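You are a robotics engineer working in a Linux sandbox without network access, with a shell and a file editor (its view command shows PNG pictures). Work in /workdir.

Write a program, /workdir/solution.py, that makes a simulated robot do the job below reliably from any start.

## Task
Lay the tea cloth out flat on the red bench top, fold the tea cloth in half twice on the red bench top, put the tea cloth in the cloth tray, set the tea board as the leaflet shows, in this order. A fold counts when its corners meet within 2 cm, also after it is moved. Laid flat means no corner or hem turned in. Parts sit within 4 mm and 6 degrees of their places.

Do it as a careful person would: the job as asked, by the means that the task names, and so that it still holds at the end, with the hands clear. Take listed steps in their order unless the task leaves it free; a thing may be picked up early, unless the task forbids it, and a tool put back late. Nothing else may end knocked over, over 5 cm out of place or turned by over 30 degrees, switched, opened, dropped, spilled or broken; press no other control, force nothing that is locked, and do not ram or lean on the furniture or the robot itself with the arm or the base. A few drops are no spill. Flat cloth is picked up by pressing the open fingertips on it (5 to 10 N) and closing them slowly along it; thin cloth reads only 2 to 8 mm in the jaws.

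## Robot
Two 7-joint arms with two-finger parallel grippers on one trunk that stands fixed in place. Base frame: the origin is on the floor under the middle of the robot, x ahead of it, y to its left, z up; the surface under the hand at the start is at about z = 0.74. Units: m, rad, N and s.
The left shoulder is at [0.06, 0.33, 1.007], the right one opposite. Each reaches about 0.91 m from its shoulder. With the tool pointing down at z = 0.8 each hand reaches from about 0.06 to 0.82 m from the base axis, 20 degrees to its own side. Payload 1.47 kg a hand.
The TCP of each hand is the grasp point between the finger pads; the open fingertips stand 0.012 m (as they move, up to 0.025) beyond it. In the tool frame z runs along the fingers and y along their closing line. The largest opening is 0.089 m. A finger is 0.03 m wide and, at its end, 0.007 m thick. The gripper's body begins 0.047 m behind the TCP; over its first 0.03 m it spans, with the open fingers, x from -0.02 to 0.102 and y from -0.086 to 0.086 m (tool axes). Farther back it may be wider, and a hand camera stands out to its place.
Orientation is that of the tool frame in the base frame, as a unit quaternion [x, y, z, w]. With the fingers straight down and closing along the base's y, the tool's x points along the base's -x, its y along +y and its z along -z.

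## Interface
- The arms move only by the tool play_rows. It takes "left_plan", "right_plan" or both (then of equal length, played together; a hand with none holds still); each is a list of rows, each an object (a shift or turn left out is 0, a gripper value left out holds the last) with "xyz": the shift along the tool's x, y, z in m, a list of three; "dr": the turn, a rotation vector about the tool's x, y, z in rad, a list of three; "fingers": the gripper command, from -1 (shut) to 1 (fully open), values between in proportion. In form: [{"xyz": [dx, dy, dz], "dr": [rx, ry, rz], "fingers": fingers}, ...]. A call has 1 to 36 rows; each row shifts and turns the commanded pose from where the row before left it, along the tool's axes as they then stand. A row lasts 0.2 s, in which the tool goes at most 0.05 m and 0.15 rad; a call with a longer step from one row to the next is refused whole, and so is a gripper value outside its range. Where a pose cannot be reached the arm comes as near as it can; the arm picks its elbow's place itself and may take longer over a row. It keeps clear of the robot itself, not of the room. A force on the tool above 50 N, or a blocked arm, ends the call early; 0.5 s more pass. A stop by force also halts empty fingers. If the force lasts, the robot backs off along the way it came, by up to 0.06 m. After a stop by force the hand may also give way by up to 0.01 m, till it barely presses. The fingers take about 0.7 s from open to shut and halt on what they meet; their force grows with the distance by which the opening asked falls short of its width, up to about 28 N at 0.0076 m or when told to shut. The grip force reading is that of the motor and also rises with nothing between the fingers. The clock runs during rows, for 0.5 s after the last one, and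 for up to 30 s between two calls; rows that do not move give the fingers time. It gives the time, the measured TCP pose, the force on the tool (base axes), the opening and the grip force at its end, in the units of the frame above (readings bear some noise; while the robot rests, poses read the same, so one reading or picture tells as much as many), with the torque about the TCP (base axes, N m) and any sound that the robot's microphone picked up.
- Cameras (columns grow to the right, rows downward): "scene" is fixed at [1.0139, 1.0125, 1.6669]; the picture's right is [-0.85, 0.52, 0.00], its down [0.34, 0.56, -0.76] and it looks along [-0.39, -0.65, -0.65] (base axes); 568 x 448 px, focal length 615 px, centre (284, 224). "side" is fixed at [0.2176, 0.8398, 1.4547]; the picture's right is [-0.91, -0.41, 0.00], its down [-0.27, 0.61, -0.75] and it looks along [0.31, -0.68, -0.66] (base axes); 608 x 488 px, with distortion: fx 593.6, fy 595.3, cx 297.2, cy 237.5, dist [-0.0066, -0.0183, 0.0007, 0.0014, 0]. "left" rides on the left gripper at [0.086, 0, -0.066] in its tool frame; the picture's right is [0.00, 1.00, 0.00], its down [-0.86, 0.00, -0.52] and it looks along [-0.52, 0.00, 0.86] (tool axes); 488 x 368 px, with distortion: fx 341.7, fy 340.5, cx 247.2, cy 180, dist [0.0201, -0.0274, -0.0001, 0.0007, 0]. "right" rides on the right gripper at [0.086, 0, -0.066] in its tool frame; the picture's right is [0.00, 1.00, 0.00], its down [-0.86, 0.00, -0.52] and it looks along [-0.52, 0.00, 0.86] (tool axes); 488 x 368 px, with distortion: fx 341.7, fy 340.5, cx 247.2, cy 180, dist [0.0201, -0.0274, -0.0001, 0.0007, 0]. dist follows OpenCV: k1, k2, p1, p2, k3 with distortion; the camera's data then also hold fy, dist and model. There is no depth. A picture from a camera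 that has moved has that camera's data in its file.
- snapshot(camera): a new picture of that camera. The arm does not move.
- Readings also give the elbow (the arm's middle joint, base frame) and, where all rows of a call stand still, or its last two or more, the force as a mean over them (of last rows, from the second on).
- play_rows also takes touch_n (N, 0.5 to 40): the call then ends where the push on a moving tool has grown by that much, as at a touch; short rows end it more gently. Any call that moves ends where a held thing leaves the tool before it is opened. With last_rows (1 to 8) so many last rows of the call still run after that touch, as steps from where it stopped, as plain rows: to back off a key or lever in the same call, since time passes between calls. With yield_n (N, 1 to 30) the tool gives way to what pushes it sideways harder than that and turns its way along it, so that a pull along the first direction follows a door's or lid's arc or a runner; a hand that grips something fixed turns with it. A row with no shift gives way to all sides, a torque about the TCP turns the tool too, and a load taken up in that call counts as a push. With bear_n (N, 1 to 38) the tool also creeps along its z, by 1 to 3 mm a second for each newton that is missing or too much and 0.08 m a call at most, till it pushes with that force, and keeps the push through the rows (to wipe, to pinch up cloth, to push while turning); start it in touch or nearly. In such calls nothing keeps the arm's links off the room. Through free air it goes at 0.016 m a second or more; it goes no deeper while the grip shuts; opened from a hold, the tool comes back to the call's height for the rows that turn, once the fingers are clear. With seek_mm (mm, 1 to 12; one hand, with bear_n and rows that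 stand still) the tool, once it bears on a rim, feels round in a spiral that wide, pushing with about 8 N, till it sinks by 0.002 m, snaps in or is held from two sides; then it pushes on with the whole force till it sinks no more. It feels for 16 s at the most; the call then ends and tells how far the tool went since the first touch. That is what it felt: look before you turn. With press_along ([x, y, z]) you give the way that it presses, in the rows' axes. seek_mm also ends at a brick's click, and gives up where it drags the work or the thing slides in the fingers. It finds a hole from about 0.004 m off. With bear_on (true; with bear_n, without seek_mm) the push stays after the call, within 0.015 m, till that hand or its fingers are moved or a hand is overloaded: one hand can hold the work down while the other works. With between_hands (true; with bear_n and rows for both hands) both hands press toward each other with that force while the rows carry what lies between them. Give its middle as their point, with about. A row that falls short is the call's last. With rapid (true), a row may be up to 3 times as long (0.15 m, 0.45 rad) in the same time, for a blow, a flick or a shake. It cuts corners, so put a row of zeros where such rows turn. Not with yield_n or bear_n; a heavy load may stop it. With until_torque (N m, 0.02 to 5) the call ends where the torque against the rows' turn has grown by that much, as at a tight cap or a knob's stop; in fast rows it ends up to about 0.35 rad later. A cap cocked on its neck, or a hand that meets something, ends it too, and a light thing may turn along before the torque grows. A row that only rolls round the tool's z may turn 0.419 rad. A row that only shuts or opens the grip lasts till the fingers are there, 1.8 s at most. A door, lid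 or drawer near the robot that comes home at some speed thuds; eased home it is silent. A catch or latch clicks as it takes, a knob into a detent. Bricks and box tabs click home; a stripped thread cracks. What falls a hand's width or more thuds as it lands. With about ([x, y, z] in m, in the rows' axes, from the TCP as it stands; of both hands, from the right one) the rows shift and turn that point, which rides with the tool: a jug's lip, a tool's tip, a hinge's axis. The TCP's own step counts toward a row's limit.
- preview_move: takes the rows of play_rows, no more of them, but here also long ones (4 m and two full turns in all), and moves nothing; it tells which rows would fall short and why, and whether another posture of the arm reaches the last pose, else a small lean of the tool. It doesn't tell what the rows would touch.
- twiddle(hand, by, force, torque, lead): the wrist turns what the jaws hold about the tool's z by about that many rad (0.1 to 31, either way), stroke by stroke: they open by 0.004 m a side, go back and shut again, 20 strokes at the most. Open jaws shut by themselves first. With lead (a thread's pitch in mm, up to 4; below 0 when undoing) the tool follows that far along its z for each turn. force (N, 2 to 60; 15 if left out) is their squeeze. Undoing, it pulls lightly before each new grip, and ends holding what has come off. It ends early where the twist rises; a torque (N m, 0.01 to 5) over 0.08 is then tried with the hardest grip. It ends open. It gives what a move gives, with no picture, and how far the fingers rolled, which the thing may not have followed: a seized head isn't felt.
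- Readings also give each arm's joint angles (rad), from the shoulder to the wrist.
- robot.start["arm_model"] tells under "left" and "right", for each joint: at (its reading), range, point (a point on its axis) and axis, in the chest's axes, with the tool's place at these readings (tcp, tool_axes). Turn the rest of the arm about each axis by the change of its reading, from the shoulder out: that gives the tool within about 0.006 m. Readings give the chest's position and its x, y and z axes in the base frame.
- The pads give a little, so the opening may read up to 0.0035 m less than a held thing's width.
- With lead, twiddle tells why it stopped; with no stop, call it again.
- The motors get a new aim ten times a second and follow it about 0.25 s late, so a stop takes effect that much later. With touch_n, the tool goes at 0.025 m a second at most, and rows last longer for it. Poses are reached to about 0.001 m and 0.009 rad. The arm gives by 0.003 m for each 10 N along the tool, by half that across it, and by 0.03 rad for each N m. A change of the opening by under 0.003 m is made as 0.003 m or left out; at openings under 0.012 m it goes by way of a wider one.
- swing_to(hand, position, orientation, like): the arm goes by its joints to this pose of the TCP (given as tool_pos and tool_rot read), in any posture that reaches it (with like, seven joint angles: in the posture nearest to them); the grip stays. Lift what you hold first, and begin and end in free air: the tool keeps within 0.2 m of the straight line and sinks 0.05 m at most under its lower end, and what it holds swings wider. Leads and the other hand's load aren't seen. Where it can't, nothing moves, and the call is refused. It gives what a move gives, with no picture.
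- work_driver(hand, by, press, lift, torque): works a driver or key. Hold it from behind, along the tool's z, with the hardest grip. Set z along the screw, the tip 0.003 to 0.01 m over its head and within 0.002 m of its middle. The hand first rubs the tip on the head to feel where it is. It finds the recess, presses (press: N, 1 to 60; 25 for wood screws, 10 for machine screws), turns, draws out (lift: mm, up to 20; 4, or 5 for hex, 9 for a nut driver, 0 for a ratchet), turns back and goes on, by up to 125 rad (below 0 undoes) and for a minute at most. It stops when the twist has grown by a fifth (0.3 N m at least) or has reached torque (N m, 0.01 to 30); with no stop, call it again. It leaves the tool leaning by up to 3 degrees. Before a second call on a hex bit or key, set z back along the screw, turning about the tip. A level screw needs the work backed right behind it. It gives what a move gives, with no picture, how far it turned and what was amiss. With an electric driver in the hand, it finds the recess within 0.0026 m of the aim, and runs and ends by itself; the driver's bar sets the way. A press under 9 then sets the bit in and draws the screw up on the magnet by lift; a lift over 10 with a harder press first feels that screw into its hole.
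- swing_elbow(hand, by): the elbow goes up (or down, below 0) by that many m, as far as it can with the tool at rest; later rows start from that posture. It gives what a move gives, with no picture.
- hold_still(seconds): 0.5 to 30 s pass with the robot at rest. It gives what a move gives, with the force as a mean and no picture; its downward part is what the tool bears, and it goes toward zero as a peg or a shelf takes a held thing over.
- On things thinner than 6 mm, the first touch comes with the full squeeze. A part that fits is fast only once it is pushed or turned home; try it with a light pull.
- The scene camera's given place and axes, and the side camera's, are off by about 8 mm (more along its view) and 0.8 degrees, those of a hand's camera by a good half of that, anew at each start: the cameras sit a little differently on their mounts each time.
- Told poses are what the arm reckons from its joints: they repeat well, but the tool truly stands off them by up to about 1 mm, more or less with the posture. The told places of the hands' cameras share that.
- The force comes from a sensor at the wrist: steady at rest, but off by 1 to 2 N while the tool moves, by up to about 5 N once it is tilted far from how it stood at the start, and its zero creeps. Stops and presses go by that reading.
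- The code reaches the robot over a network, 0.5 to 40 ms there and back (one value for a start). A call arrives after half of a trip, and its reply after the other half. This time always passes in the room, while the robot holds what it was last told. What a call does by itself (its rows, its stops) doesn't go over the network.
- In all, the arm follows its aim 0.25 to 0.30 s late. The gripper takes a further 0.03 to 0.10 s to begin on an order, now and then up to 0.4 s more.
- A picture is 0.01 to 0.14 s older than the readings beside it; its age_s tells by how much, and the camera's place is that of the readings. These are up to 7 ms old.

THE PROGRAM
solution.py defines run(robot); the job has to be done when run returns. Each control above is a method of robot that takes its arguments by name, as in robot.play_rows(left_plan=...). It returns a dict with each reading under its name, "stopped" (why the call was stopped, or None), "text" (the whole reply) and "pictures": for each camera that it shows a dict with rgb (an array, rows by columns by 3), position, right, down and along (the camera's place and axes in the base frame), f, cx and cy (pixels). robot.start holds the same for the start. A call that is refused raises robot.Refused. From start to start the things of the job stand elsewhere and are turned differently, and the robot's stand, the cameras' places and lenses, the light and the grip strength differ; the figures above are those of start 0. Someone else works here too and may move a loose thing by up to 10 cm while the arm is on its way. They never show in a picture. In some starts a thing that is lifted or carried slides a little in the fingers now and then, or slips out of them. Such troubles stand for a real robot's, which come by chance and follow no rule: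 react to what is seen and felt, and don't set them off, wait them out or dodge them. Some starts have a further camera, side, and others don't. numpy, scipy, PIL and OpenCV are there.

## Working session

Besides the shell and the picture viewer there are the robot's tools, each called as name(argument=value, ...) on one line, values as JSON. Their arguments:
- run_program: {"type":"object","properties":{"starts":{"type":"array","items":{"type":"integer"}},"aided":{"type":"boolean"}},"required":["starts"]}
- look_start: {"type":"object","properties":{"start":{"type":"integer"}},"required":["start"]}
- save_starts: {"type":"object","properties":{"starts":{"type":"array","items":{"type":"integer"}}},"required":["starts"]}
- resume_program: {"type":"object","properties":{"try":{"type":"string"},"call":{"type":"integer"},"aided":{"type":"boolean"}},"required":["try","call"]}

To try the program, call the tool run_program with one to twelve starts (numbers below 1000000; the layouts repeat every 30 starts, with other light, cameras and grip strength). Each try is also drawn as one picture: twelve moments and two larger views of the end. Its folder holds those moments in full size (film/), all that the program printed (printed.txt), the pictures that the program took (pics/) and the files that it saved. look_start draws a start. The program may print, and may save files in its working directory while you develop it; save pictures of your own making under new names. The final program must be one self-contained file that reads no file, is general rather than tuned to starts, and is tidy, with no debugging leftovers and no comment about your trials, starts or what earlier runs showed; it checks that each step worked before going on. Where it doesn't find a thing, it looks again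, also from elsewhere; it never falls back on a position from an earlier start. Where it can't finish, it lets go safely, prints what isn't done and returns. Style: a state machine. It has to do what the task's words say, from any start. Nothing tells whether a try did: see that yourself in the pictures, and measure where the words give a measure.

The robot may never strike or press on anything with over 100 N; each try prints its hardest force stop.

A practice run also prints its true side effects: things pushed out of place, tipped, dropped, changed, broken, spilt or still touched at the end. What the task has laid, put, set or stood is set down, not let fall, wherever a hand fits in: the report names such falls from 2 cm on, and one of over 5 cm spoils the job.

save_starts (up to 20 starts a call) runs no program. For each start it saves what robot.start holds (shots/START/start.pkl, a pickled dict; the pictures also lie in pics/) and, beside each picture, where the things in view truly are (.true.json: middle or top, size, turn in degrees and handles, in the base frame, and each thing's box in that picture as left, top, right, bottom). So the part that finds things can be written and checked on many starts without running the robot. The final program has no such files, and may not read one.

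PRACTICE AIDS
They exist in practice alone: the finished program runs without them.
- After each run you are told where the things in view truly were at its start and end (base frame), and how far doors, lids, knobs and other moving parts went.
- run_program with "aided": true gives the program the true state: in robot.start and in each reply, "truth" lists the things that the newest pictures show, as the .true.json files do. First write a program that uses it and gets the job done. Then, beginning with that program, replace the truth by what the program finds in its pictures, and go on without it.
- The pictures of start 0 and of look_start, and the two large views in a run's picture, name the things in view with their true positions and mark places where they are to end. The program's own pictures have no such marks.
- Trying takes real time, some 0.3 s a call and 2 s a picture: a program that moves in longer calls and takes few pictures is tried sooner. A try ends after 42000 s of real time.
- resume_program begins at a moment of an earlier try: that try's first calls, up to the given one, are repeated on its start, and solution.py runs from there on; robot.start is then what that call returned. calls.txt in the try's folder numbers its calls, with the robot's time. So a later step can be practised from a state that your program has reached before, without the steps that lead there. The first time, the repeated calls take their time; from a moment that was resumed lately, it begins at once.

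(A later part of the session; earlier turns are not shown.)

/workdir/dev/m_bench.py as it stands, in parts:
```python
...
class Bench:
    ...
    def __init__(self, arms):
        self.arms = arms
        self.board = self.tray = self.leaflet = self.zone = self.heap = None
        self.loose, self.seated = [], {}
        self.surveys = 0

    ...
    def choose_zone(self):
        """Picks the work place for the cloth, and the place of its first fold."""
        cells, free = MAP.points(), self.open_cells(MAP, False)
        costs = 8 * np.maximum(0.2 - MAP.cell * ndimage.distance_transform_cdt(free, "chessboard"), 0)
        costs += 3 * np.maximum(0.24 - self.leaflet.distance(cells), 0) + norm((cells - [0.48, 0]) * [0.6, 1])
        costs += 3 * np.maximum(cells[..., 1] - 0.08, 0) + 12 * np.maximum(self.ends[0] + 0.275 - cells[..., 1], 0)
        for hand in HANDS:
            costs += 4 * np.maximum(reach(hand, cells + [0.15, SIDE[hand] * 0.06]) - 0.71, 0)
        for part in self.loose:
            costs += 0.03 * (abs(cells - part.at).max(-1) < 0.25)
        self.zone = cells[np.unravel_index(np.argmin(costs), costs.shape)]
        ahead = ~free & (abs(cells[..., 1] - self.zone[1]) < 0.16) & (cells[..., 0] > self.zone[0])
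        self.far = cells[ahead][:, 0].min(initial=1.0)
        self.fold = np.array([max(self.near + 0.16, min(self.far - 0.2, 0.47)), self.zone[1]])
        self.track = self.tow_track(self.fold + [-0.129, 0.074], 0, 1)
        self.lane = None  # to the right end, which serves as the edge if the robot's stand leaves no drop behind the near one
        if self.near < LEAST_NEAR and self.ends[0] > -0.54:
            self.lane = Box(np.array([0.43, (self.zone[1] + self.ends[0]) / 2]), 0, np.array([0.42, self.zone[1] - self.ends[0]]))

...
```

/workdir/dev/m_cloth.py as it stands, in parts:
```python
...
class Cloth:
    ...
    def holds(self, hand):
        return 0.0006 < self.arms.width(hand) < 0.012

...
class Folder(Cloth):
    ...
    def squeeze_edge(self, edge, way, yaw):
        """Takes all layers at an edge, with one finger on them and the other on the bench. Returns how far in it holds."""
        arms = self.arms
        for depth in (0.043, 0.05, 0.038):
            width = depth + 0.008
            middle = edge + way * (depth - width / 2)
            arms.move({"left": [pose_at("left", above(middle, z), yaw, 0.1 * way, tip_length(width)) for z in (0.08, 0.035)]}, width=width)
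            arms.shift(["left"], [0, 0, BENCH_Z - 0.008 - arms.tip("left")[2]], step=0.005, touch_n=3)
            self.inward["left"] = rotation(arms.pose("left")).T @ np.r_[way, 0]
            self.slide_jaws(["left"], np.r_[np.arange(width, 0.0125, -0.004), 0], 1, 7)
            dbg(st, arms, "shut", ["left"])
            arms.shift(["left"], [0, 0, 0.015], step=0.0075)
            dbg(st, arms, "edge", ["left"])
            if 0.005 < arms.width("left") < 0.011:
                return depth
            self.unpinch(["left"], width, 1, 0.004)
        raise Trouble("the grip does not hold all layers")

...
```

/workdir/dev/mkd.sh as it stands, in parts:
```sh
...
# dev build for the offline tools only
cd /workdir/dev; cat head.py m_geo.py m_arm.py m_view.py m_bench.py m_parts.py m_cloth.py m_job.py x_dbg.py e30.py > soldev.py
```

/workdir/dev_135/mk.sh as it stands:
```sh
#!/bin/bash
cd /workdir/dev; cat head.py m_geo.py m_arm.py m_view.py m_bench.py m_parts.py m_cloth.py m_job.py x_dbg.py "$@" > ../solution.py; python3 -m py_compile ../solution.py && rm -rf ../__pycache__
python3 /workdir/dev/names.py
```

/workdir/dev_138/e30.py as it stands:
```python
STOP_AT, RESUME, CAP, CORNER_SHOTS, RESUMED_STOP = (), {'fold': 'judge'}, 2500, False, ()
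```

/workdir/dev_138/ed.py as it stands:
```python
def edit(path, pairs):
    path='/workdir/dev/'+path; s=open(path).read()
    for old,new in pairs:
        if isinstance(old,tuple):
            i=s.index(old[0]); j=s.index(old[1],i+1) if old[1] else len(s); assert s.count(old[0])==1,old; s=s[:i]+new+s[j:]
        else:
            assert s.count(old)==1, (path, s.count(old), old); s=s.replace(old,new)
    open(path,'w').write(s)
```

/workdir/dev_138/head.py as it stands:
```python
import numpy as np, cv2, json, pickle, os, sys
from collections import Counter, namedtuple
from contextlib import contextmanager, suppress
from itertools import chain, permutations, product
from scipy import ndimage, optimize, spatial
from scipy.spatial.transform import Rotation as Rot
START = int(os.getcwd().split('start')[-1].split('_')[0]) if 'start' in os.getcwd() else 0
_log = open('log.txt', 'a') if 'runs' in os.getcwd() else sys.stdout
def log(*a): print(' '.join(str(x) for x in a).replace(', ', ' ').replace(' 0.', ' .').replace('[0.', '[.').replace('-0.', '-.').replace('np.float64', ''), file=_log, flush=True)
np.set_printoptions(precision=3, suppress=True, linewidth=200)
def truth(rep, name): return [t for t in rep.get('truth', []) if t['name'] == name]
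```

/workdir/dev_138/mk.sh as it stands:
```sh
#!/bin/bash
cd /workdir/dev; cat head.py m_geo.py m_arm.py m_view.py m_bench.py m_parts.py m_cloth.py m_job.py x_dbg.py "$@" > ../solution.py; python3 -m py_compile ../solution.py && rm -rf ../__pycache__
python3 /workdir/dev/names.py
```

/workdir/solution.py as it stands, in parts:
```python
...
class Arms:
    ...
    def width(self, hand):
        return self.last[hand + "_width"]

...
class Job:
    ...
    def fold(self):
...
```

View /workdir/view/a.png

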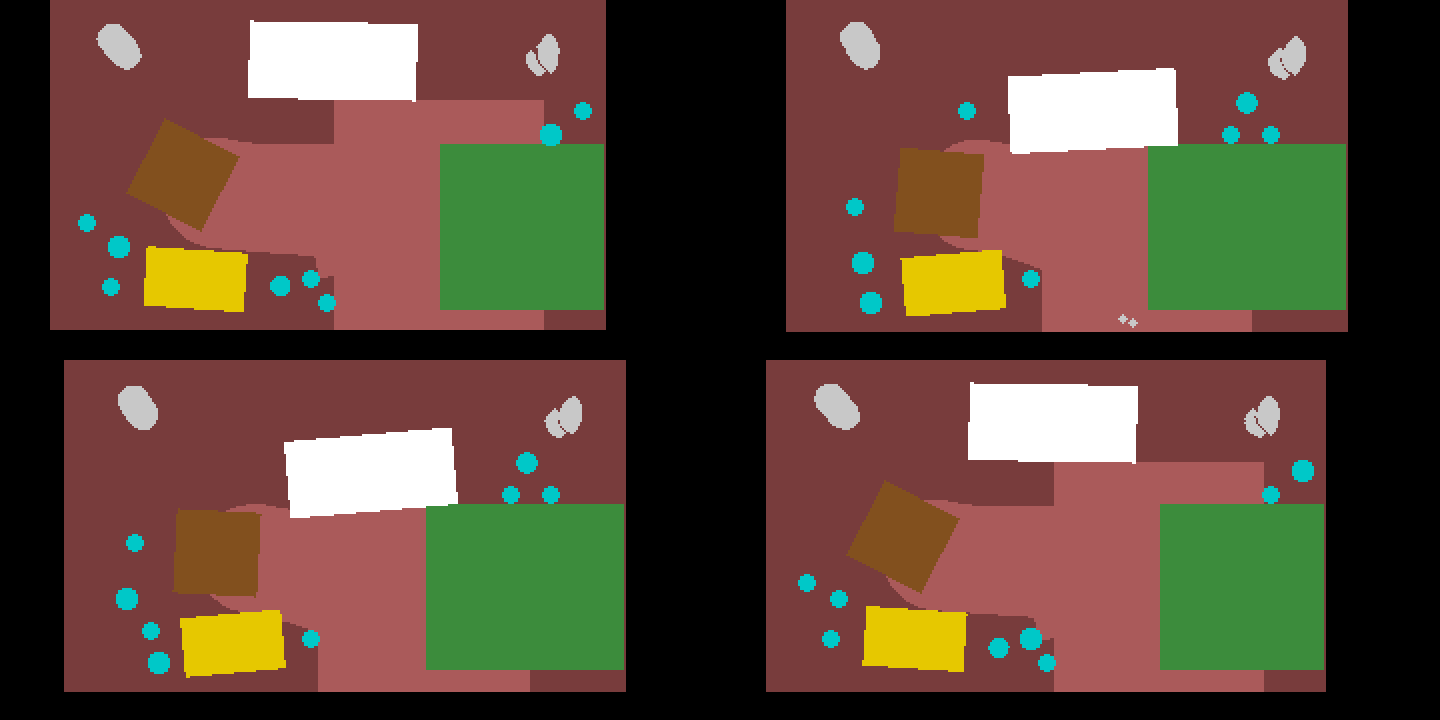

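```bash
cd /workdir; sed -n 1,60p dev/mock3.py | grep -n "load\|restore\|choose\|__dict__" ; sed -i 's/        self.board = self.tray = self.leaflet = self.zone = self.heap = None/        self.board = self.tray = self.leaflet = self.zone = self.lane = self.heap = None/' dev/m_bench.py; cd dev; cat > /tmp/ed1.py <<'E'
from ed import edit
edit('m_bench.py',[('''        self.lane = None  # to the right end, which serves as the edge if the robot's stand leaves no drop behind the near one
''',''),
('''        """Picks the work place for the cloth, and the place of its first fold."""''','''        """Picks the work place for the cloth and the place of its first fold. If the robot's stand leaves
        no drop behind the near edge, a lane to the right end is kept free instead."""''')])
E
PYTHONPATH=$PYTHONPATH:. python3 /tmp/ed1.py; cd ..; dev/mk.sh e30.py; (time timeout 100 python3 dev/mock3.py -q 107) 2>&1 | tail -20; cd dev; python3 final.py; cd ..; diff solution_156.py solution.py
```

```text
5:start=pickle.load(open('/workdir/shots/0/start.pkl','rb')); os.chdir('/tmp/mock')
11:def load(path):
12:    D,T=pickle.load(open(path,'rb')); out=[]
14:        v=S.View.__new__(S.View); v.__dict__.update(d); v.tag=tag; out.append(v)
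stow: the grip does not hold all layers
TROUBLE the grip does not hold all layers [.489 .074 .808] [ .49 -.55  1.08] call 322
stow: the grip does not hold all layers
TROUBLE the grip does not hold all layers [.489 .074 .808] [ .49 -.55  1.08] call 451
stow: the grip does not hold all layers
TROUBLE the grip does not hold all layers [.489 .074 .808] [ .49 -.55  1.08] call 580
stow: the grip does not hold all layers
TROUBLE the grip does not hold all layers [.489 .074 .808] [ .49 -.55  1.08] call 709
stow: the grip does not hold all layers
TROUBLE the grip does not hold all layers [.489 .074 .808] [ .49 -.55  1.08] call 838
stow: the grip does not hold all layers
TROUBLE the grip does not hold all layers [.489 .074 .808] [ .49 -.55  1.08] call 967
stow: the grip does not hold all layers
TROUBLE the grip does not hold all layers [.489 .074 .808] [ .49 -.55  1.08] call 1096
Not done: fold the cloth twice, put the cloth in the tray, set the tea board
107 calls 964 time 1744 cpu 40 Counter({'judge': 15, 'clear': 12, 'fold': 8, 'stow': 7, 'survey': 7, 'scrape': 3, 'smooth': 2, 'wake': 1, 'shake_out': 1, 'tow': 1})

real	0m40.490s
user	0m46.393s
sys	0m1.243s
2306 lines
444a445
> LEAST_NEAR = 0.2  # how far off the bench's near edge has to be to have a drop behind it
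646c647
<         self.board = self.tray = self.leaflet = self.zone = self.heap = None
---
>         self.board = self.tray = self.leaflet = self.zone = self.lane = self.heap = None
739c740,741
<         """Picks the work place for the cloth, and the place of its first fold."""
---
>         """Picks the work place for the cloth and the place of its first fold. If the robot's stand leaves
>         no drop behind the near edge, a lane to the right end is kept free instead."""
752a755,762
>         if self.near < LEAST_NEAR and self.ends[0] > -0.54:
>             self.lane = Box(np.array([0.43, (self.zone[1] + self.ends[0]) / 2]), 0, np.array([0.42, self.zone[1] - self.ends[0]]))
> 
>     def brink(self):
>         """Where the cloth can be slid over the bench's edge, and the way out over it."""
>         if self.lane:
>             return np.array([self.lane.centre[0], self.ends[0]]), heading(-PI / 2)
>         return np.array([self.near, self.zone[1]]), heading(PI)
763a774,775
>         if self.lane:
>             later = np.minimum(later, self.lane.distance(points))
858a871
> CLEARANCE = 0.016  # under a carried part, which may slide down a little in the jaws
1021c1034
<         bottom = above(part.at, part.base + 0.004) - start[:3] + np.c_[(kind.radius - 0.004) * FAN[::4], np.zeros(8)]
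---
>         bottom = above(part.at, part.base + 0.014 - CLEARANCE) - start[:3] + np.c_[(kind.radius - 0.004) * FAN[::4], np.zeros(8)]
1023c1036
<         floor = start[2] - part.base + 0.01
---
>         floor = start[2] - part.base + CLEARANCE
1060c1073,1074
<         """Sets a part into its place on the board, or else stands it back where it was."""
---
>         """Sets a part into its place on the board, or else stands it back where it was. In a recess, the hand
>         may end higher than planned if the part has clearly passed the rim."""
1067a1082
>             most = max(0.0065, short - 0.008) if seat.rim == BOARD_TOP and short < 0.022 else 0.002
1071c1086
<             if short > 0.002:
---
>             if short > most:
1075c1090
<         if not -0.007 < short <= 0.002:
---
>         if not -0.007 < short <= most:
1783c1798,1799
<         turn = side * PI / 2 + wrap(side * PI / 2 - angle_of(tuck.outward))
---
>         brink, over = bench.brink()
>         turn = wrap((angle_of(over) if tuck.depth else PI) - side * PI / 2) + wrap(side * PI / 2 - angle_of(tuck.outward))
1787c1803
<             out, home = [bench.near + 0.017 - turned(front, turn)[0], bench.zone[1], turn], bench.zone + [0.02 + depth / 2, 0]
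---
>             out, home = np.r_[brink - (0.017 + turned(front, turn) @ over) * over, turn], bench.zone - (0.02 + depth / 2) * over
1796c1812
<         aside = across(worst.outward) * np.sign(worst.outward[1])
---
>         aside = across(worst.outward) * (-1 if self.bench.lane else np.sign(worst.outward[1]))
1990c2006
<             if sight.is_folded(bearing) and not (tray and tray.distance(sight.edge).max() > 0.008):
---
>             if sight.is_folded(bearing) and not (tray and (tray.distance(sight.edge).max() > 0.008 or sight.dent() > 0.006)):
2016c2032
<             if 0.0028 < arms.width("left") < 0.011:
---
>             if 0.005 < arms.width("left") < 0.011:
2042c2058
<     LONGEST = 11000  # seconds after which no more is tried on the cloth
---
>     LONGEST = 4800  # seconds after which no more is tried on the cloth
2047c2063
<         "fold": (7, "judge"), "stow": (9, "survey"), "judge_tray": (10, "survey"), "set_board": (50, "survey")}
---
>         "fold": (7, "judge"), "stow": (9, "survey"), "judge_tray": (10, "survey"), "set_board": (50, "survey"), "search": (7, "survey")}
2112a2129,2133
>     def search(self):
>         """Takes the hands away, to look over the bench for a missing part."""
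>         self.let_go()
>         return "survey"
> 
2197,2198c2218,2221
<         """Uses the bench's edge, unless the robot's stand leaves no drop behind it."""
<         if self.bench.near < 0.2:
---
>         """Uses an edge of the bench with a drop behind it. If that is the right end, towing is tried by turns."""
>         bench = self.bench
>         free = bench.lane and all(bench.lane.distance(part.at) > -0.03 for part in bench.loose)
>         if bench.near < LEAST_NEAR and not (free and self.lately["scrape"] % 4 != 1):
2200c2223
<         self.cloth_at, self.trailed = self.bench.zone, []
---
>         self.cloth_at, self.trailed = bench.zone, []
2274c2297,2298
<             raise Trouble("the %s is not in view" % seat.kind.name)
---
>             print("The %s is not in view." % seat.kind.name)
>             return "search"
```

```bash
cd /workdir; cp solution.py /tmp/clean157.py; grep -n "width" dev/mock.py dev/mock2.py dev/mock3.py | cut -c1-220; grep -h "^   edge\|^   shut" runs/133_start426/log.txt runs/136_start447/log.txt; dev/mk.sh e30.py; sed -i 's/0.005 < arms.width("left") < 0.011/0.0028 < arms.width("left") < 0.011/' solution.py; timeout 100 python3 dev/mock3.py -q 107 2>&1 | tail -6; cp /tmp/clean157.py solution.py
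```

```text
dev/mock.py:23:                if 'fingers' in r: s.r[h+'_width']=max((r['fingers']+1)/2*.089,.003)
dev/mock.py:35:        hung=p[2]>.88 and s.r[o+'_width']<.01
dev/mock2.py:26:                    w=(r['fingers']+1)/2*.089; s.r[h+'_width']=w if w>0 else s.r[h+'_width']-.021
dev/mock3.py:42:                    w=(r['fingers']+1)/2*.089; s.r[h+'_width']=w if w>0 else s.r[h+'_width']-.021 if part else .004 if 'squeeze_edge' in stack() else .0024
dev/mock3.py:51:                    sh=S.hand_shape(s.r[h+'_width']); C=p[:3]+sh[:,:3]@S.rotation(p).T; cl=b.clutter; b.clutter=cl&False; D,H=b.surroundings(C); b.clutter=cl
   shut | l [.511 .03  .743] w0.0064 
   edge | l [.508 .031 .753] w0.0064 
   shut | l [.537 .086 .744] w0.0116 
   edge | l [.534 .087 .755] w0.0116 
   shut | l [.531 .085 .744] w0.0072 
   edge | l [.528 .086 .755] w0.0064 
clock 00:54:57
== 107
zone [.525 .   ] near .325 far .76 parts 8
stow q [0 0 0]
   REACH left slide_jaws 0.657 [ 0.801  0.402  0.777  2.092  0.053 -0.039]
107 calls 581 time 1014 cpu 23 Counter({'set_board': 15, 'judge': 8, 'clear': 5, 'scrape': 3, 'smooth': 2, 'wake': 1, 'shake_out': 1, 'tow': 1, 'fold': 1, 'stow': 1, 'judge_tray': 1, 'survey': 1})
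```

```bash
cd /workdir; grep -A14 "^> stow" runs/136_start447/log.txt | cut -c1-200 | head -24; grep -h -B1 -A4 "^   edge" runs/136_start445/log.txt | cut -c1-160 | head -12; sed -n 496,512p runs/156_start693/calls.txt | awk '{printf "%s %s +%.1f | ", $1,$4,$2-t; t=$2}'
```

```text
> stow call 718 t 1607.5 wall 1894
   shut | l [.45  .055 .742] w0.0118 
   edge | l [.447 .057 .753] w0.0115 
   shut | l [.442 .055 .743] w0.0115 
   edge | l [.44  .056 .754] w0.0115 
   shut | l [.455 .055 .743] w0.0 
   edge | l [.452 .056 .755] w0.0 
TROUBLE the grip does not hold all layers [.477 .057 .801] [ .491 -.549  1.08 ] call 438
> survey call 441 t 880.3 wall 1217
ELBOW 472 [-.143 -.494  1.15 ] [ .545 -1.197 -.742] [ .349 -.565  1.14 ]
ELBOW 473 [-.143 -.494  1.15 ] [ .545 -1.197 -.74 ] [ .349 -.565  1.141]
--
   shut | l [.423 .05  .743] w0.01 
496 snapshot +1074.2 | 497 play_rows +4.8 | 498 play_rows +3.8 | 499 play_rows +1.9 | 500 hold_still +1.0 | 501 play_rows +2.3 | 502 play_rows +3.7 | 503 play_rows +1.2 | 504 play_rows +7.8 | 505 play_rows +7.7 | 506 play_rows +0.8 | 507 play_rows +2.0 | 508 play_rows +1.3 | 509 play_rows +2.8 | 510 hold_still +1.0 | 511 snapshot +0.0 | 512 play_rows +1.5 | 
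```

```bash
cd /workdir/dev; cat > /tmp/ed1.py <<'E'
from ed import edit
edit('m_cloth.py',[('for depth in (0.043, 0.05, 0.038):','for depth, least in ((0.043, 0.0067), (0.047, 0.0067), (0.043, 0.005), (0.05, 0.005)):'),
('if 0.005 < arms.width("left") < 0.011:','if least < arms.width("left") < 0.011:'),
('''        """Takes all layers at an edge, with one finger on them and the other on the bench. Returns how far in it holds."""''',
'''        """Takes all layers at an edge, with one finger on them and the other on the bench. A thin grip, which
        may let the lower ones go, is taken anew. Returns how far in it holds."""''')])
E
PYTHONPATH=$PYTHONPATH:. python3 /tmp/ed1.py; sed -i "s/else .004 if 'squeeze_edge'/else .0076 if 'squeeze_edge'/" mock3.py; python3 final.py; cd ..; python3 -m py_compile solution.py && rm -rf __pycache__; grep -c "dbg" solution.py; cp solution.py solution_157.py; mkdir -p dev_157; cp dev/m_*.py dev/head.py dev_157/
```

```text
2307 lines
0
```

run_program(starts=[722,726,727,728,729,730,731,734,735,736,737,738])

```text
start 722: the program ran to its end; ended at 3253 s after 1510 calls; force stops 1, the hardest at 50 N; side effects: none; picture: runs/158_start722/film.png
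truly, at the start (base frame, m): tea cloth middle [0.424, 0.334, 0.759], its own corners [[0.407, 0.413, 0.743], [0.387, 0.328, 0.741], [0.393, 0.232, 0.741], [0.518, 0.34, 0.741]], 22% lying open; red bench top top [0.575, 0.28, 0.74], turned -90.0 degrees; tray top [0.554, 0.641, 0.745], turned -116.0 degrees; tea board middle [0.299, 0.61, 0.751], turned -94.0 degrees; brewing pot middle [0.317, 0.136, 0.771], turned -165.0 degrees; leaf caddy middle [0.346, -0.098, 0.772], turned -159.0 degrees; tasting cup middle [0.232, 0.026, 0.759], turned -165.0 degrees; tasting cup middle [0.417, 0.095, 0.759], turned 100.0 degrees; tasting cup middle [0.251, -0.13, 0.759], turned 33.0 degrees; tasting cup middle [0.302, 0.021, 0.759], turned -10.0 degrees; tea strainer middle [0.578, -0.057, 0.762], turned 58.0 degrees; pot lid middle [0.278, 0.4, 0.755], turned -163.0 degrees; cloth tray middle [0.554, 0.641, 0.749], turned -116.0 degrees
truly, at the end (base frame, m): tea cloth middle [0.552, 0.647, 0.751], its own corners [[0.457, 0.617, 0.753], [0.483, 0.621, 0.749], [0.463, 0.628, 0.763], [0.457, 0.616, 0.75]], 26% lying open; red bench top top [0.575, 0.28, 0.74], turned -90.0 degrees; tray top [0.559, 0.65, 0.745], turned -116.0 degrees; tea board middle [0.298, 0.605, 0.751], turned -94.0 degrees; brewing pot middle [0.341, 0.65, 0.783], turned -119.0 degrees; leaf caddy middle [0.334, 0.553, 0.784], turned -80.0 degrees; tasting cup middle [0.254, 0.511, 0.771], turned -79.0 degrees; tasting cup middle [0.258, 0.575, 0.771], turned -128.0 degrees; tasting cup middle [0.267, 0.703, 0.771], turned 156.0 degrees; tasting cup middle [0.263, 0.64, 0.771], turned 95.0 degrees; tea strainer middle [0.342, 0.651, 0.8], turned 109.0 degrees; pot lid middle [0.341, 0.651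, 0.825], turned -118.0 degrees; cloth tray middle [0.559, 0.65, 0.749], turned -116.0 degrees
set_board: a move was stopped: stopped in row 20 (right hand): the held thing left the tool; the commanded pose is now the measured one

start 726: the program ran to its end; ended at 1713 s after 880 calls; force stops 0; side effects: none; picture: runs/158_start726/film.png
truly, at the start (base frame, m): tea cloth middle [0.676, 0.258, 0.758], its own corners [[0.63, 0.337, 0.748], [0.624, 0.245, 0.741], [0.65, 0.155, 0.741], [0.764, 0.299, 0.741]], 26% lying open; red bench top top [0.775, 0.23, 0.74], turned -90.0 degrees; tray top [0.775, 0.59, 0.745], turned -93.0 degrees; tea board middle [0.491, 0.565, 0.751], turned -93.0 degrees; brewing pot middle [0.536, 0.004, 0.771], turned -94.0 degrees; leaf caddy middle [0.66, -0.177, 0.772], turned -104.0 degrees; tasting cup middle [0.456, 0.228, 0.759], turned 170.0 degrees; tasting cup middle [0.505, 0.102, 0.759], turned 127.0 degrees; tasting cup middle [0.448, -0.082, 0.759], turned -120.0 degrees; tasting cup middle [0.713, 0.022, 0.759], turned 70.0 degrees; tea strainer middle [0.531, -0.151, 0.762], turned 78.0 degrees; pot lid middle [0.487, 0.324, 0.755], turned 27.0 degrees
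truly, at the end (base frame, m): tea cloth middle [0.783, 0.59, 0.75], its own corners [[0.712, 0.657, 0.748], [0.713, 0.663, 0.749], [0.709, 0.658, 0.751], [0.714, 0.655, 0.746]], 27% lying open; red bench top top [0.775, 0.23, 0.74], turned -90.0 degrees; tray top [0.783, 0.61, 0.745], turned -99.0 degrees; tea board middle [0.485, 0.563, 0.751], turned -94.0 degrees; brewing pot middle [0.526, 0.608, 0.783], turned -21.0 degrees; leaf caddy middle [0.519, 0.513, 0.784], turned -27.0 degrees; tasting cup middle [0.454, 0.663, 0.771], turned -148.0 degrees; tasting cup middle [0.449, 0.598, 0.771], turned -162.0 degrees; tasting cup middle [0.44, 0.471, 0.771], turned -29.0 degrees; tasting cup middle [0.445, 0.535, 0.771], turned -156.0 degrees; tea strainer middle [0.528, 0.609, 0.8], turned 154.0 degrees; pot lid middle [0.529, 0.609, 0.825], turned 63.0 degrees
set_board: a move was stopped: stopped in row 5 (left hand): the held thing left the tool; the commanded pose is now the measured one
set_board: the grip on the strainer is not right

start 727: the program ran to its end; ended at 2047 s after 1128 calls; force stops 0; side effects: none; picture: runs/158_start727/film.png
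truly, at the start (base frame, m): tea cloth middle [0.622, 0.405, 0.758], its own corners [[0.636, 0.487, 0.746], [0.574, 0.431, 0.743], [0.559, 0.336, 0.741], [0.704, 0.379, 0.741]], 22% lying open; red bench top top [0.725, 0.38, 0.74], turned -90.0 degrees; tray top [0.678, 0.738, 0.745], turned -79.0 degrees; tea board middle [0.45, 0.727, 0.751], turned -90.0 degrees; brewing pot middle [0.664, 0.238, 0.771], turned -24.0 degrees; leaf caddy middle [0.517, 0.163, 0.772], turned 164.0 degrees; tasting cup middle [0.624, 0.001, 0.759], turned 120.0 degrees; tasting cup middle [0.41, 0.315, 0.759], turned 118.0 degrees; tasting cup middle [0.536, 0.042, 0.759], turned 52.0 degrees; tasting cup middle [0.451, -0.056, 0.759], turned 16.0 degrees; tea strainer middle [0.667, 0.098, 0.762], turned -138.0 degrees; pot lid middle [0.532, -0.077, 0.755], turned -9.0 degrees
truly, at the end (base frame, m): tea cloth middle [0.442, 0.047, 0.746], its own corners [[0.359, 0.099, 0.743], [0.362, 0.088, 0.748], [0.362, 0.105, 0.741], [0.379, 0.098, 0.742]], 24% lying open; red bench top top [0.725, 0.38, 0.74], turned -90.0 degrees; tray top [0.678, 0.738, 0.745], turned -79.0 degrees; tea board middle [0.45, 0.727, 0.751], turned -90.0 degrees; brewing pot middle [0.48, 0.42, 0.771], turned -2.0 degrees; leaf caddy middle [0.379, 0.4, 0.772], turned -163.0 degrees; tasting cup middle [0.42, 0.501, 0.759], turned 164.0 degrees; tasting cup middle [0.41, 0.315, 0.759], turned 118.0 degrees; tasting cup middle [0.38, 0.918, 0.759], turned 144.0 degrees; tasting cup middle [0.56, 0.441, 0.759], turned 50.0 degrees; tea strainer middle [0.52, 0.52, 0.762], turned -95.0 degrees; pot lid middle [0.5, 0.32, 0.755], turned 32.0 degrees
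stow: the grip does not hold all layers
stow: the grip does not hold all layers
stow: the grip does not hold all layers
stow: the grip does not hold all layers
stow: the grip does not hold all layers
stow: the grip does not hold all layers
stow: the grip does not hold all layers
stow: the grip does not hold all layers
Not done: put the cloth in the tray, set the tea board

start 728: the program ran to its end; ended at 1241 s after 636 calls; force stops 0; side effects: none; picture: runs/158_start728/film.png
truly, at the start (base frame, m): tea cloth middle [0.501, 0.036, 0.759], its own corners [[0.471, 0.122, 0.746], [0.45, 0.027, 0.741], [0.454, -0.044, 0.741], [0.579, 0.053, 0.741]], 21% lying open; red bench top top [0.625, 0.03, 0.74], turned -90.0 degrees; tray top [0.669, 0.295, 0.745], turned -107.0 degrees; tea board middle [0.349, 0.399, 0.751], turned -97.0 degrees; brewing pot middle [0.374, -0.094, 0.771], turned 120.0 degrees; leaf caddy middle [0.332, -0.394, 0.772], turned 180.0 degrees; tasting cup middle [0.463, -0.182, 0.759], turned -103.0 degrees; tasting cup middle [0.66, -0.232, 0.759], turned 76.0 degrees; tasting cup middle [0.59, -0.337, 0.759], turned 146.0 degrees; tasting cup middle [0.279, -0.298, 0.759], turned 82.0 degrees; tea strainer middle [0.574, -0.449, 0.762], turned 20.0 degrees; pot lid middle [0.448, -0.303, 0.755], turned -93.0 degrees; leaflet middle [0.841, -0.09, 0.873], turned -84.0 degrees; cloth tray middle [0.669, 0.295, 0.749], turned -107.0 degrees
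truly, at the end (base frame, m): tea cloth middle [0.67, 0.286, 0.75], its own corners [[0.583, 0.239, 0.748], [0.581, 0.242, 0.749], [0.584, 0.24, 0.75], [0.585, 0.24, 0.746]], 26% lying open; red bench top top [0.625, 0.03, 0.74], turned -90.0 degrees; tray top [0.67, 0.298, 0.745], turned -107.0 degrees; tea board middle [0.344, 0.391, 0.751], turned -97.0 degrees; brewing pot middle [0.388, 0.435, 0.783], turned -163.0 degrees; leaf caddy middle [0.376, 0.34, 0.784], turned -75.0 degrees; tasting cup middle [0.317, 0.491, 0.771], turned -25.0 degrees; tasting cup middle [0.302, 0.364, 0.771], turned 69.0 degrees; tasting cup middle [0.295, 0.301, 0.771], turned 176.0 degrees; tasting cup middle [0.31, 0.428, 0.771], turned -174.0 degrees; tea strainer middle [0.389, 0.437, 0.8], turned 137.0 degrees; pot lid middle [0.39, 0.437, 0.825], turned 10.0 degrees

start 729: the program ran to its end; ended at 4800 s after 2022 calls; force stops 1, the hardest at 70 N; side effects: none; picture: runs/158_start729/film.png
truly, at the start (base frame, m): tea cloth middle [0.506, -0.036, 0.763], its own corners [[0.491, 0.062, 0.741], [0.457, -0.034, 0.751], [0.448, -0.115, 0.741], [0.588, -0.014, 0.743]], 20% lying open; red bench top top [0.725, 0.03, 0.74], turned -90.0 degrees; tray top [0.672, 0.292, 0.745], turned -91.0 degrees; tea board middle [0.442, 0.287, 0.751], turned -98.0 degrees; brewing pot middle [0.67, -0.285, 0.771], turned -132.0 degrees; leaf caddy middle [0.587, -0.145, 0.772], turned -177.0 degrees; tasting cup middle [0.496, -0.534, 0.759], turned 5.0 degrees; tasting cup middle [0.412, -0.312, 0.759], turned 139.0 degrees; tasting cup middle [0.693, -0.416, 0.759], turned -79.0 degrees; tasting cup middle [0.489, -0.395, 0.759], turned -146.0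 degrees; tea strainer middle [0.415, -0.159, 0.762], turned -159.0 degrees; pot lid middle [0.408, 0.048, 0.755], turned 124.0 degrees; cloth tray middle [0.672, 0.292, 0.749], turned -91.0 degrees; leaflet middle [0.861, -0.067, 0.873], turned -89.0 degrees
truly, at the end (base frame, m): tea cloth middle [0.504, -0.076, 0.751], its own corners [[0.383, -0.119, 0.745], [0.501, -0.026, 0.752], [0.516, -0.092, 0.742], [0.541, -0.069, 0.741]], 32% lying open; red bench top top [0.725, 0.03, 0.74], turned -90.0 degrees; tray top [0.674, 0.308, 0.745], turned -91.0 degrees; tea board middle [0.442, 0.287, 0.751], turned -98.0 degrees; brewing pot middle [0.644, -0.341, 0.771], turned -126.0 degrees; leaf caddy middle [0.68, 0.499, 0.772], turned -119.0 degrees; tasting cup middle [0.496, -0.534, 0.759], turned 5.0 degrees; tasting cup middle [0.385, -0.421, 0.759], turned 122.0 degrees; tasting cup middle [0.693, -0.416, 0.759], turned -79.0 degrees; tasting cup middle [0.485, -0.421, 0.759], turned -150.0 degrees; tea strainer middle [0.5, 0.48, 0.762], turned -29.0 degrees; pot lid middle [0.401, 0.5, 0.755], turned 178.0 degrees
fold: the first fold is not clean
fold: the folds are not clean
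Not done: lay the cloth flat, fold the cloth twice, put the cloth in the tray, set the tea board

start 730: the program ran to its end; ended at 1272 s after 684 calls; force stops 0; side effects: none; picture: runs/158_start730/film.png
truly, at the start (base frame, m): tea cloth middle [0.414, 0.09, 0.759], its own corners [[0.393, 0.176, 0.748], [0.357, 0.097, 0.75], [0.357, 0.002, 0.741], [0.526, 0.127, 0.741]], 28% lying open; red bench top top [0.625, 0.13, 0.74], turned -90.0 degrees; tray top [0.687, 0.433, 0.745], turned -117.0 degrees; tea board middle [0.349, 0.358, 0.751], turned 84.0 degrees; brewing pot middle [0.559, -0.043, 0.771], turned 21.0 degrees; leaf caddy middle [0.449, -0.247, 0.772], turned 27.0 degrees; tasting cup middle [0.304, -0.073, 0.759], turned -35.0 degrees; tasting cup middle [0.412, -0.327, 0.759], turned -89.0 degrees; tasting cup middle [0.562, -0.313, 0.759], turned 28.0 degrees; tasting cup middle [0.398, -0.127, 0.759], turned -48.0 degrees; tea strainer middle [0.551, -0.151, 0.762], turned -20.0 degrees; pot lid middle [0.399, -0.043, 0.755], turned -143.0 degrees; leaflet middle [0.84, -0.029, 0.873], turned -79.0 degrees
truly, at the end (base frame, m): tea cloth middle [0.693, 0.432, 0.75], its own corners [[0.603, 0.401, 0.749], [0.617, 0.42, 0.749], [0.592, 0.405, 0.757], [0.607, 0.4, 0.746]], 27% lying open; red bench top top [0.625, 0.13, 0.74], turned -90.0 degrees; tray top [0.692, 0.442, 0.745], turned -116.0 degrees; tea board middle [0.348, 0.357, 0.751], turned 85.0 degrees; brewing pot middle [0.305, 0.314, 0.783], turned 54.0 degrees; leaf caddy middle [0.315, 0.409, 0.784], turned 112.0 degrees; tasting cup middle [0.376, 0.259, 0.771], turned 12.0 degrees; tasting cup middle [0.388, 0.386, 0.771], turned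 -19.0 degrees; tasting cup middle [0.395, 0.449, 0.771], turned 150.0 degrees; tasting cup middle [0.383, 0.323, 0.771], turned 49.0 degrees; tea strainer middle [0.306, 0.314, 0.8], turned 31.0 degrees; pot lid middle [0.306, 0.314, 0.825], turned -54.0 degrees
clear: the hand met something over the cup

start 731: the program ran to its end; ended at 1290 s after 648 calls; force stops 0; side effects: none; picture: runs/158_start731/film.png
truly, at the start (base frame, m): tea cloth middle [0.628, 0.248, 0.76], its own corners [[0.579, 0.334, 0.744], [0.582, 0.239, 0.741], [0.6, 0.152, 0.741], [0.715, 0.278, 0.741]], 23% lying open; red bench top top [0.725, 0.23, 0.74], turned -90.0 degrees; tray top [0.764, 0.461, 0.745], turned -114.0 degrees; tea board middle [0.44, 0.548, 0.751], turned -83.0 degrees; brewing pot middle [0.592, -0.186, 0.771], turned -39.0 degrees; leaf caddy middle [0.444, -0.032, 0.772], turned 96.0 degrees; tasting cup middle [0.446, 0.089, 0.759], turned -67.0 degrees; tasting cup middle [0.57, -0.016, 0.759], turned 34.0 degrees; tasting cup middle [0.714, -0.028, 0.759], turned -129.0 degrees; tasting cup middle [0.719, 0.202, 0.759], turned -97.0 degrees; tea strainer middle [0.394, -0.115, 0.762], turned -55.0 degrees; pot lid middle [0.445, 0.21, 0.755], turned 55.0 degrees; cloth tray middle [0.764, 0.461, 0.749], turned -114.0 degrees
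truly, at the end (base frame, m): tea cloth middle [0.76, 0.452, 0.749], its own corners [[0.665, 0.42, 0.747], [0.674, 0.41, 0.753], [0.666, 0.419, 0.746], [0.667, 0.417, 0.747]], 26% lying open; red bench top top [0.725, 0.23, 0.74], turned -90.0 degrees; tray top [0.764, 0.461, 0.745], turned -114.0 degrees; tea board middle [0.434, 0.549, 0.751], turned -83.0 degrees; brewing pot middle [0.466, 0.6, 0.783], turned 60.0 degrees; leaf caddy middle [0.478, 0.507, 0.784], turned 159.0 degrees; tasting cup middle [0.385, 0.639, 0.771], turned 7.0 degrees; tasting cup middle [0.392, 0.575, 0.771], turned 119.0 degrees; tasting cup middle [0.408, 0.448, 0.771], turned -54.0 degrees; tasting cup middle [0.401, 0.511, 0.771], turned -92.0 degrees; tea strainer middle [0.467, 0.598, 0.8], turned 20.0 degrees; pot lid middle [0.468, 0.598, 0.825], turned 107.0 degrees

start 734: the program ran to its end; ended at 1297 s after 706 calls; force stops 0; side effects: none; picture: runs/158_start734/film.png
truly, at the start (base frame, m): tea cloth middle [0.569, 0.057, 0.759], its own corners [[0.524, 0.139, 0.746], [0.523, 0.045, 0.741], [0.541, -0.043, 0.741], [0.64, 0.071, 0.742]], 22% lying open; red bench top top [0.675, 0.08, 0.74], turned -90.0 degrees; tray top [0.577, 0.357, 0.745], turned -85.0 degrees; tea board middle [0.371, 0.356, 0.751], turned -89.0 degrees; brewing pot middle [0.425, -0.395, 0.771], turned 86.0 degrees; leaf caddy middle [0.507, -0.144, 0.772], turned 62.0 degrees; tasting cup middle [0.363, -0.001, 0.759], turned 176.0 degrees; tasting cup middle [0.504, -0.27, 0.759], turned -63.0 degrees; tasting cup middle [0.403, -0.206, 0.759], turned -165.0 degrees; tasting cup middle [0.58, -0.346, 0.759], turned -46.0 degrees; tea strainer middle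 [0.677, -0.164, 0.762], turned 114.0 degrees; pot lid middle [0.378, -0.302, 0.755], turned 66.0 degrees; cloth tray middle [0.577, 0.357, 0.749], turned -85.0 degrees
truly, at the end (base frame, m): tea cloth middle [0.575, 0.348, 0.749], its own corners [[0.51, 0.272, 0.748], [0.512, 0.273, 0.749], [0.512, 0.273, 0.751], [0.515, 0.274, 0.746]], 26% lying open; red bench top top [0.675, 0.08, 0.74], turned -90.0 degrees; tray top [0.577, 0.36, 0.745], turned -85.0 degrees; tea board middle [0.371, 0.356, 0.751], turned -89.0 degrees; brewing pot middle [0.409, 0.405, 0.783], turned 124.0 degrees; leaf caddy middle [0.409, 0.308, 0.784], turned 110.0 degrees; tasting cup middle [0.332, 0.452, 0.771], turned -113.0 degrees; tasting cup middle [0.334, 0.324, 0.771], turned -38.0 degrees; tasting cup middle [0.334, 0.259, 0.771], turned -56.0 degrees; tasting cup middle [0.333, 0.387, 0.771], turned 81.0 degrees; tea strainer middle [0.408, 0.404, 0.8], turned 151.0 degrees; pot lid middle [0.408, 0.405, 0.825], turned 137.0 degrees; cloth tray middle [0.577, 0.36, 0.749], turned -85.0 degrees
clear: the grip on the lid is not right

start 735: the program ran to its end; ended at 1373 s after 721 calls; force stops 0; side effects: none; picture: runs/158_start735/film.png
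truly, at the start (base frame, m): tea cloth middle [0.482, 0.211, 0.76], its own corners [[0.463, 0.308, 0.743], [0.443, 0.218, 0.741], [0.44, 0.113, 0.741], [0.557, 0.185, 0.741]], 19% lying open; red bench top top [0.575, 0.23, 0.74], turned -90.0 degrees; tray top [0.516, 0.551, 0.745], turned -94.0 degrees; tea board middle [0.288, 0.514, 0.751], turned -85.0 degrees; brewing pot middle [0.24, 0.064, 0.771], turned -74.0 degrees; leaf caddy middle [0.359, -0.163, 0.772], turned 44.0 degrees; tasting cup middle [0.189, 0.148, 0.759], turned -170.0 degrees; tasting cup middle [0.319, 0.001, 0.759], turned -114.0 degrees; tasting cup middle [0.448, -0.217, 0.759], turned -163.0 degrees; tasting cup middle [0.52, 0.097, 0.759], turned 98.0 degrees; tea strainer middle [0.223, -0.05, 0.762], turned 58.0 degrees; pot lid middle [0.441, -0.048, 0.755], turned 89.0 degrees; cloth tray middle [0.516, 0.551, 0.749], turned -94.0 degrees; leaflet middle [0.716, 0.172, 0.873], turned -85.0 degrees
truly, at the end (base frame, m): tea cloth middle [0.509, 0.553, 0.75], its own corners [[0.425, 0.501, 0.748], [0.421, 0.504, 0.748], [0.424, 0.502, 0.75], [0.428, 0.502, 0.746]], 26% lying open; red bench top top [0.575, 0.23, 0.74], turned -90.0 degrees; tray top [0.516, 0.559, 0.745], turned -94.0 degrees; tea board middle [0.288, 0.514, 0.751], turned -85.0 degrees; brewing pot middle [0.323, 0.566, 0.783], turned 22.0 degrees; leaf caddy middle [0.329, 0.47, 0.784], turned 111.0 degrees; tasting cup middle [0.259, 0.416, 0.771], turned -148.0 degrees; tasting cup middle [0.254, 0.479, 0.771], turned 30.0 degrees; tasting cup middle [0.247, 0.543, 0.771], turned -61.0 degrees; tasting cup middle [0.242, 0.606, 0.771], turned -168.0 degrees; tea strainer middle [0.323, 0.566,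 0.8], turned 168.0 degrees; pot lid middle [0.323, 0.566, 0.825], turned 165.0 degrees; cloth tray middle [0.516, 0.559, 0.749], turned -94.0 degrees
set_board: the cup is not where it was

start 736: the program ran to its end; ended at 1149 s after 603 calls; force stops 0; side effects: none; picture: runs/158_start736/film.png
truly, at the start (base frame, m): tea cloth middle [0.597, 0.28, 0.762], its own corners [[0.566, 0.375, 0.742], [0.537, 0.287, 0.755], [0.526, 0.192, 0.741], [0.707, 0.289, 0.741]], 26% lying open; red bench top top [0.725, 0.23, 0.74], turned -90.0 degrees; tray top [0.758, 0.529, 0.745], turned -96.0 degrees; tea board middle [0.423, 0.496, 0.751], turned -90.0 degrees; brewing pot middle [0.682, -0.111, 0.771], turned -125.0 degrees; leaf caddy middle [0.456, 0.116, 0.772], turned -19.0 degrees; tasting cup middle [0.41, 0.295, 0.759], turned 160.0 degrees; tasting cup middle [0.491, 0.006, 0.759], turned 117.0 degrees; tasting cup middle [0.557, -0.067, 0.759], turned 169.0 degrees; tasting cup middle [0.649, 0.08, 0.759], turned 81.0 degrees; tea strainer middle [0.51, -0.184, 0.762], turned 166.0 degrees; pot lid middle [0.418, 0.206, 0.755], turned 53.0 degrees
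truly, at the end (base frame, m): tea cloth middle [0.76, 0.529, 0.75], its own corners [[0.677, 0.475, 0.752], [0.677, 0.477, 0.754], [0.679, 0.474, 0.754], [0.683, 0.476, 0.749]], 26% lying open; red bench top top [0.725, 0.23, 0.74], turned -90.0 degrees; tray top [0.759, 0.536, 0.745], turned -96.0 degrees; tea board middle [0.423, 0.496, 0.751], turned -90.0 degrees; brewing pot middle [0.46, 0.543, 0.783], turned -44.0 degrees; leaf caddy middle [0.461, 0.447, 0.784], turned 27.0 degrees; tasting cup middle [0.385, 0.527, 0.771], turned -152.0 degrees; tasting cup middle [0.385, 0.463, 0.771], turned -150.0 degrees; tasting cup middle [0.385, 0.591, 0.771], turned -124.0 degrees; tasting cup middle [0.385, 0.399, 0.771], turned 154.0 degrees; tea strainer middle [0.461, 0.542, 0.8], turned -103.0 degrees; pot lid middle [0.461, 0.542, 0.825], turned 101.0 degrees

start 737: the program ran to its end; ended at 2251 s after 1209 calls; force stops 0; side effects: none; picture: runs/158_start737/film.png
truly, at the start (base frame, m): tea cloth middle [0.639, -0.038, 0.757], its own corners [[0.628, 0.06, 0.744], [0.582, -0.018, 0.741], [0.562, -0.111, 0.741], [0.726, -0.059, 0.742]], 25% lying open; red bench top top [0.725, 0.03, 0.74], turned -90.0 degrees; tray top [0.741, 0.363, 0.745], turned -68.0 degrees; tea board middle [0.452, 0.388, 0.751], turned -84.0 degrees; brewing pot middle [0.426, -0.268, 0.771], turned -46.0 degrees; leaf caddy middle [0.632, -0.284, 0.772], turned -25.0 degrees; tasting cup middle [0.408, 0.042, 0.759], turned -174.0 degrees; tasting cup middle [0.751, -0.375, 0.759], turned 174.0 degrees; tasting cup middle [0.415, -0.125, 0.759], turned 65.0 degrees; tasting cup middle [0.552, -0.166, 0.759], turned 52.0 degrees; tea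 strainer middle [0.56, -0.495, 0.762], turned -150.0 degrees; pot lid middle [0.383, -0.402, 0.755], turned -79.0 degrees
truly, at the end (base frame, m): tea cloth middle [0.733, 0.366, 0.749], its own corners [[0.639, 0.396, 0.749], [0.64, 0.399, 0.75], [0.641, 0.395, 0.751], [0.639, 0.393, 0.747]], 26% lying open; red bench top top [0.725, 0.03, 0.74], turned -90.0 degrees; tray top [0.741, 0.363, 0.745], turned -68.0 degrees; tea board middle [0.435, 0.361, 0.751], turned -86.0 degrees; brewing pot middle [0.47, 0.412, 0.783], turned 41.0 degrees; leaf caddy middle [0.477, 0.316, 0.784], turned 54.0 degrees; tasting cup middle [0.396, 0.389, 0.771], turned -86.0 degrees; tasting cup middle [0.406, 0.262, 0.771], turned -153.0 degrees; tasting cup middle [0.39, 0.453, 0.771], turned 133.0 degrees; tasting cup middle [0.4, 0.325, 0.771], turned 98.0 degrees; tea strainer middle [0.47, 0.412, 0.8], turned -38.0 degrees; pot lid middle [0.469, 0.411, 0.825], turned 28.0 degrees
clear: the grip on the pot is not right
set_board: a move was stopped: stopped in row 9 (left hand): the held thing left the tool; the commanded pose is now the measured one
set_board: the caddy is not in its place
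set_board: the caddy does not go into its place
set_board: the cup does not go into its place

start 738: the program ran to its end; ended at 1383 s after 714 calls; force stops 0; side effects: none; picture: runs/158_start738/film.png
truly, at the start (base frame, m): tea cloth middle [0.653, -0.095, 0.758], its own corners [[0.606, -0.007, 0.745], [0.605, -0.104, 0.741], [0.617, -0.183, 0.741], [0.734, -0.077, 0.741]], 24% lying open; red bench top top [0.775, -0.12, 0.74], turned -90.0 degrees; tray top [0.72, 0.224, 0.745], turned -90.0 degrees; tea board middle [0.502, 0.312, 0.751], turned -92.0 degrees; brewing pot middle [0.762, -0.308, 0.771], turned -55.0 degrees; leaf caddy middle [0.434, -0.11, 0.772], turned -61.0 degrees; tasting cup middle [0.676, -0.392, 0.759], turned -34.0 degrees; tasting cup middle [0.453, -0.191, 0.759], turned -135.0 degrees; tasting cup middle [0.584, -0.52, 0.759], turned -33.0 degrees; tasting cup middle [0.528, -0.336, 0.759], turned 133.0 degrees; tea strainer middle [0.451, -0.302, 0.762], turned -5.0 degrees; pot lid middle [0.66, -0.287, 0.755], turned 129.0 degrees; cloth tray middle [0.72, 0.224, 0.749], turned -90.0 degrees
truly, at the end (base frame, m): tea cloth middle [0.719, 0.236, 0.75], its own corners [[0.64, 0.18, 0.753], [0.65, 0.175, 0.754], [0.645, 0.168, 0.746], [0.642, 0.17, 0.747]], 26% lying open; red bench top top [0.775, -0.12, 0.74], turned -90.0 degrees; tray top [0.721, 0.235, 0.745], turned -90.0 degrees; tea board middle [0.498, 0.314, 0.751], turned -93.0 degrees; brewing pot middle [0.539, 0.36, 0.783], turned 30.0 degrees; leaf caddy middle [0.535, 0.264, 0.784], turned -20.0 degrees; tasting cup middle [0.463, 0.347, 0.771], turned 81.0 degrees; tasting cup middle [0.464, 0.413, 0.771],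 turned -67.0 degrees; tasting cup middle [0.456, 0.22, 0.771], turned 14.0 degrees; tasting cup middle [0.459, 0.284, 0.771], turned -176.0 degrees; tea strainer middle [0.539, 0.36, 0.8], turned 70.0 degrees; pot lid middle [0.539, 0.36, 0.825], turned -156.0 degrees
```

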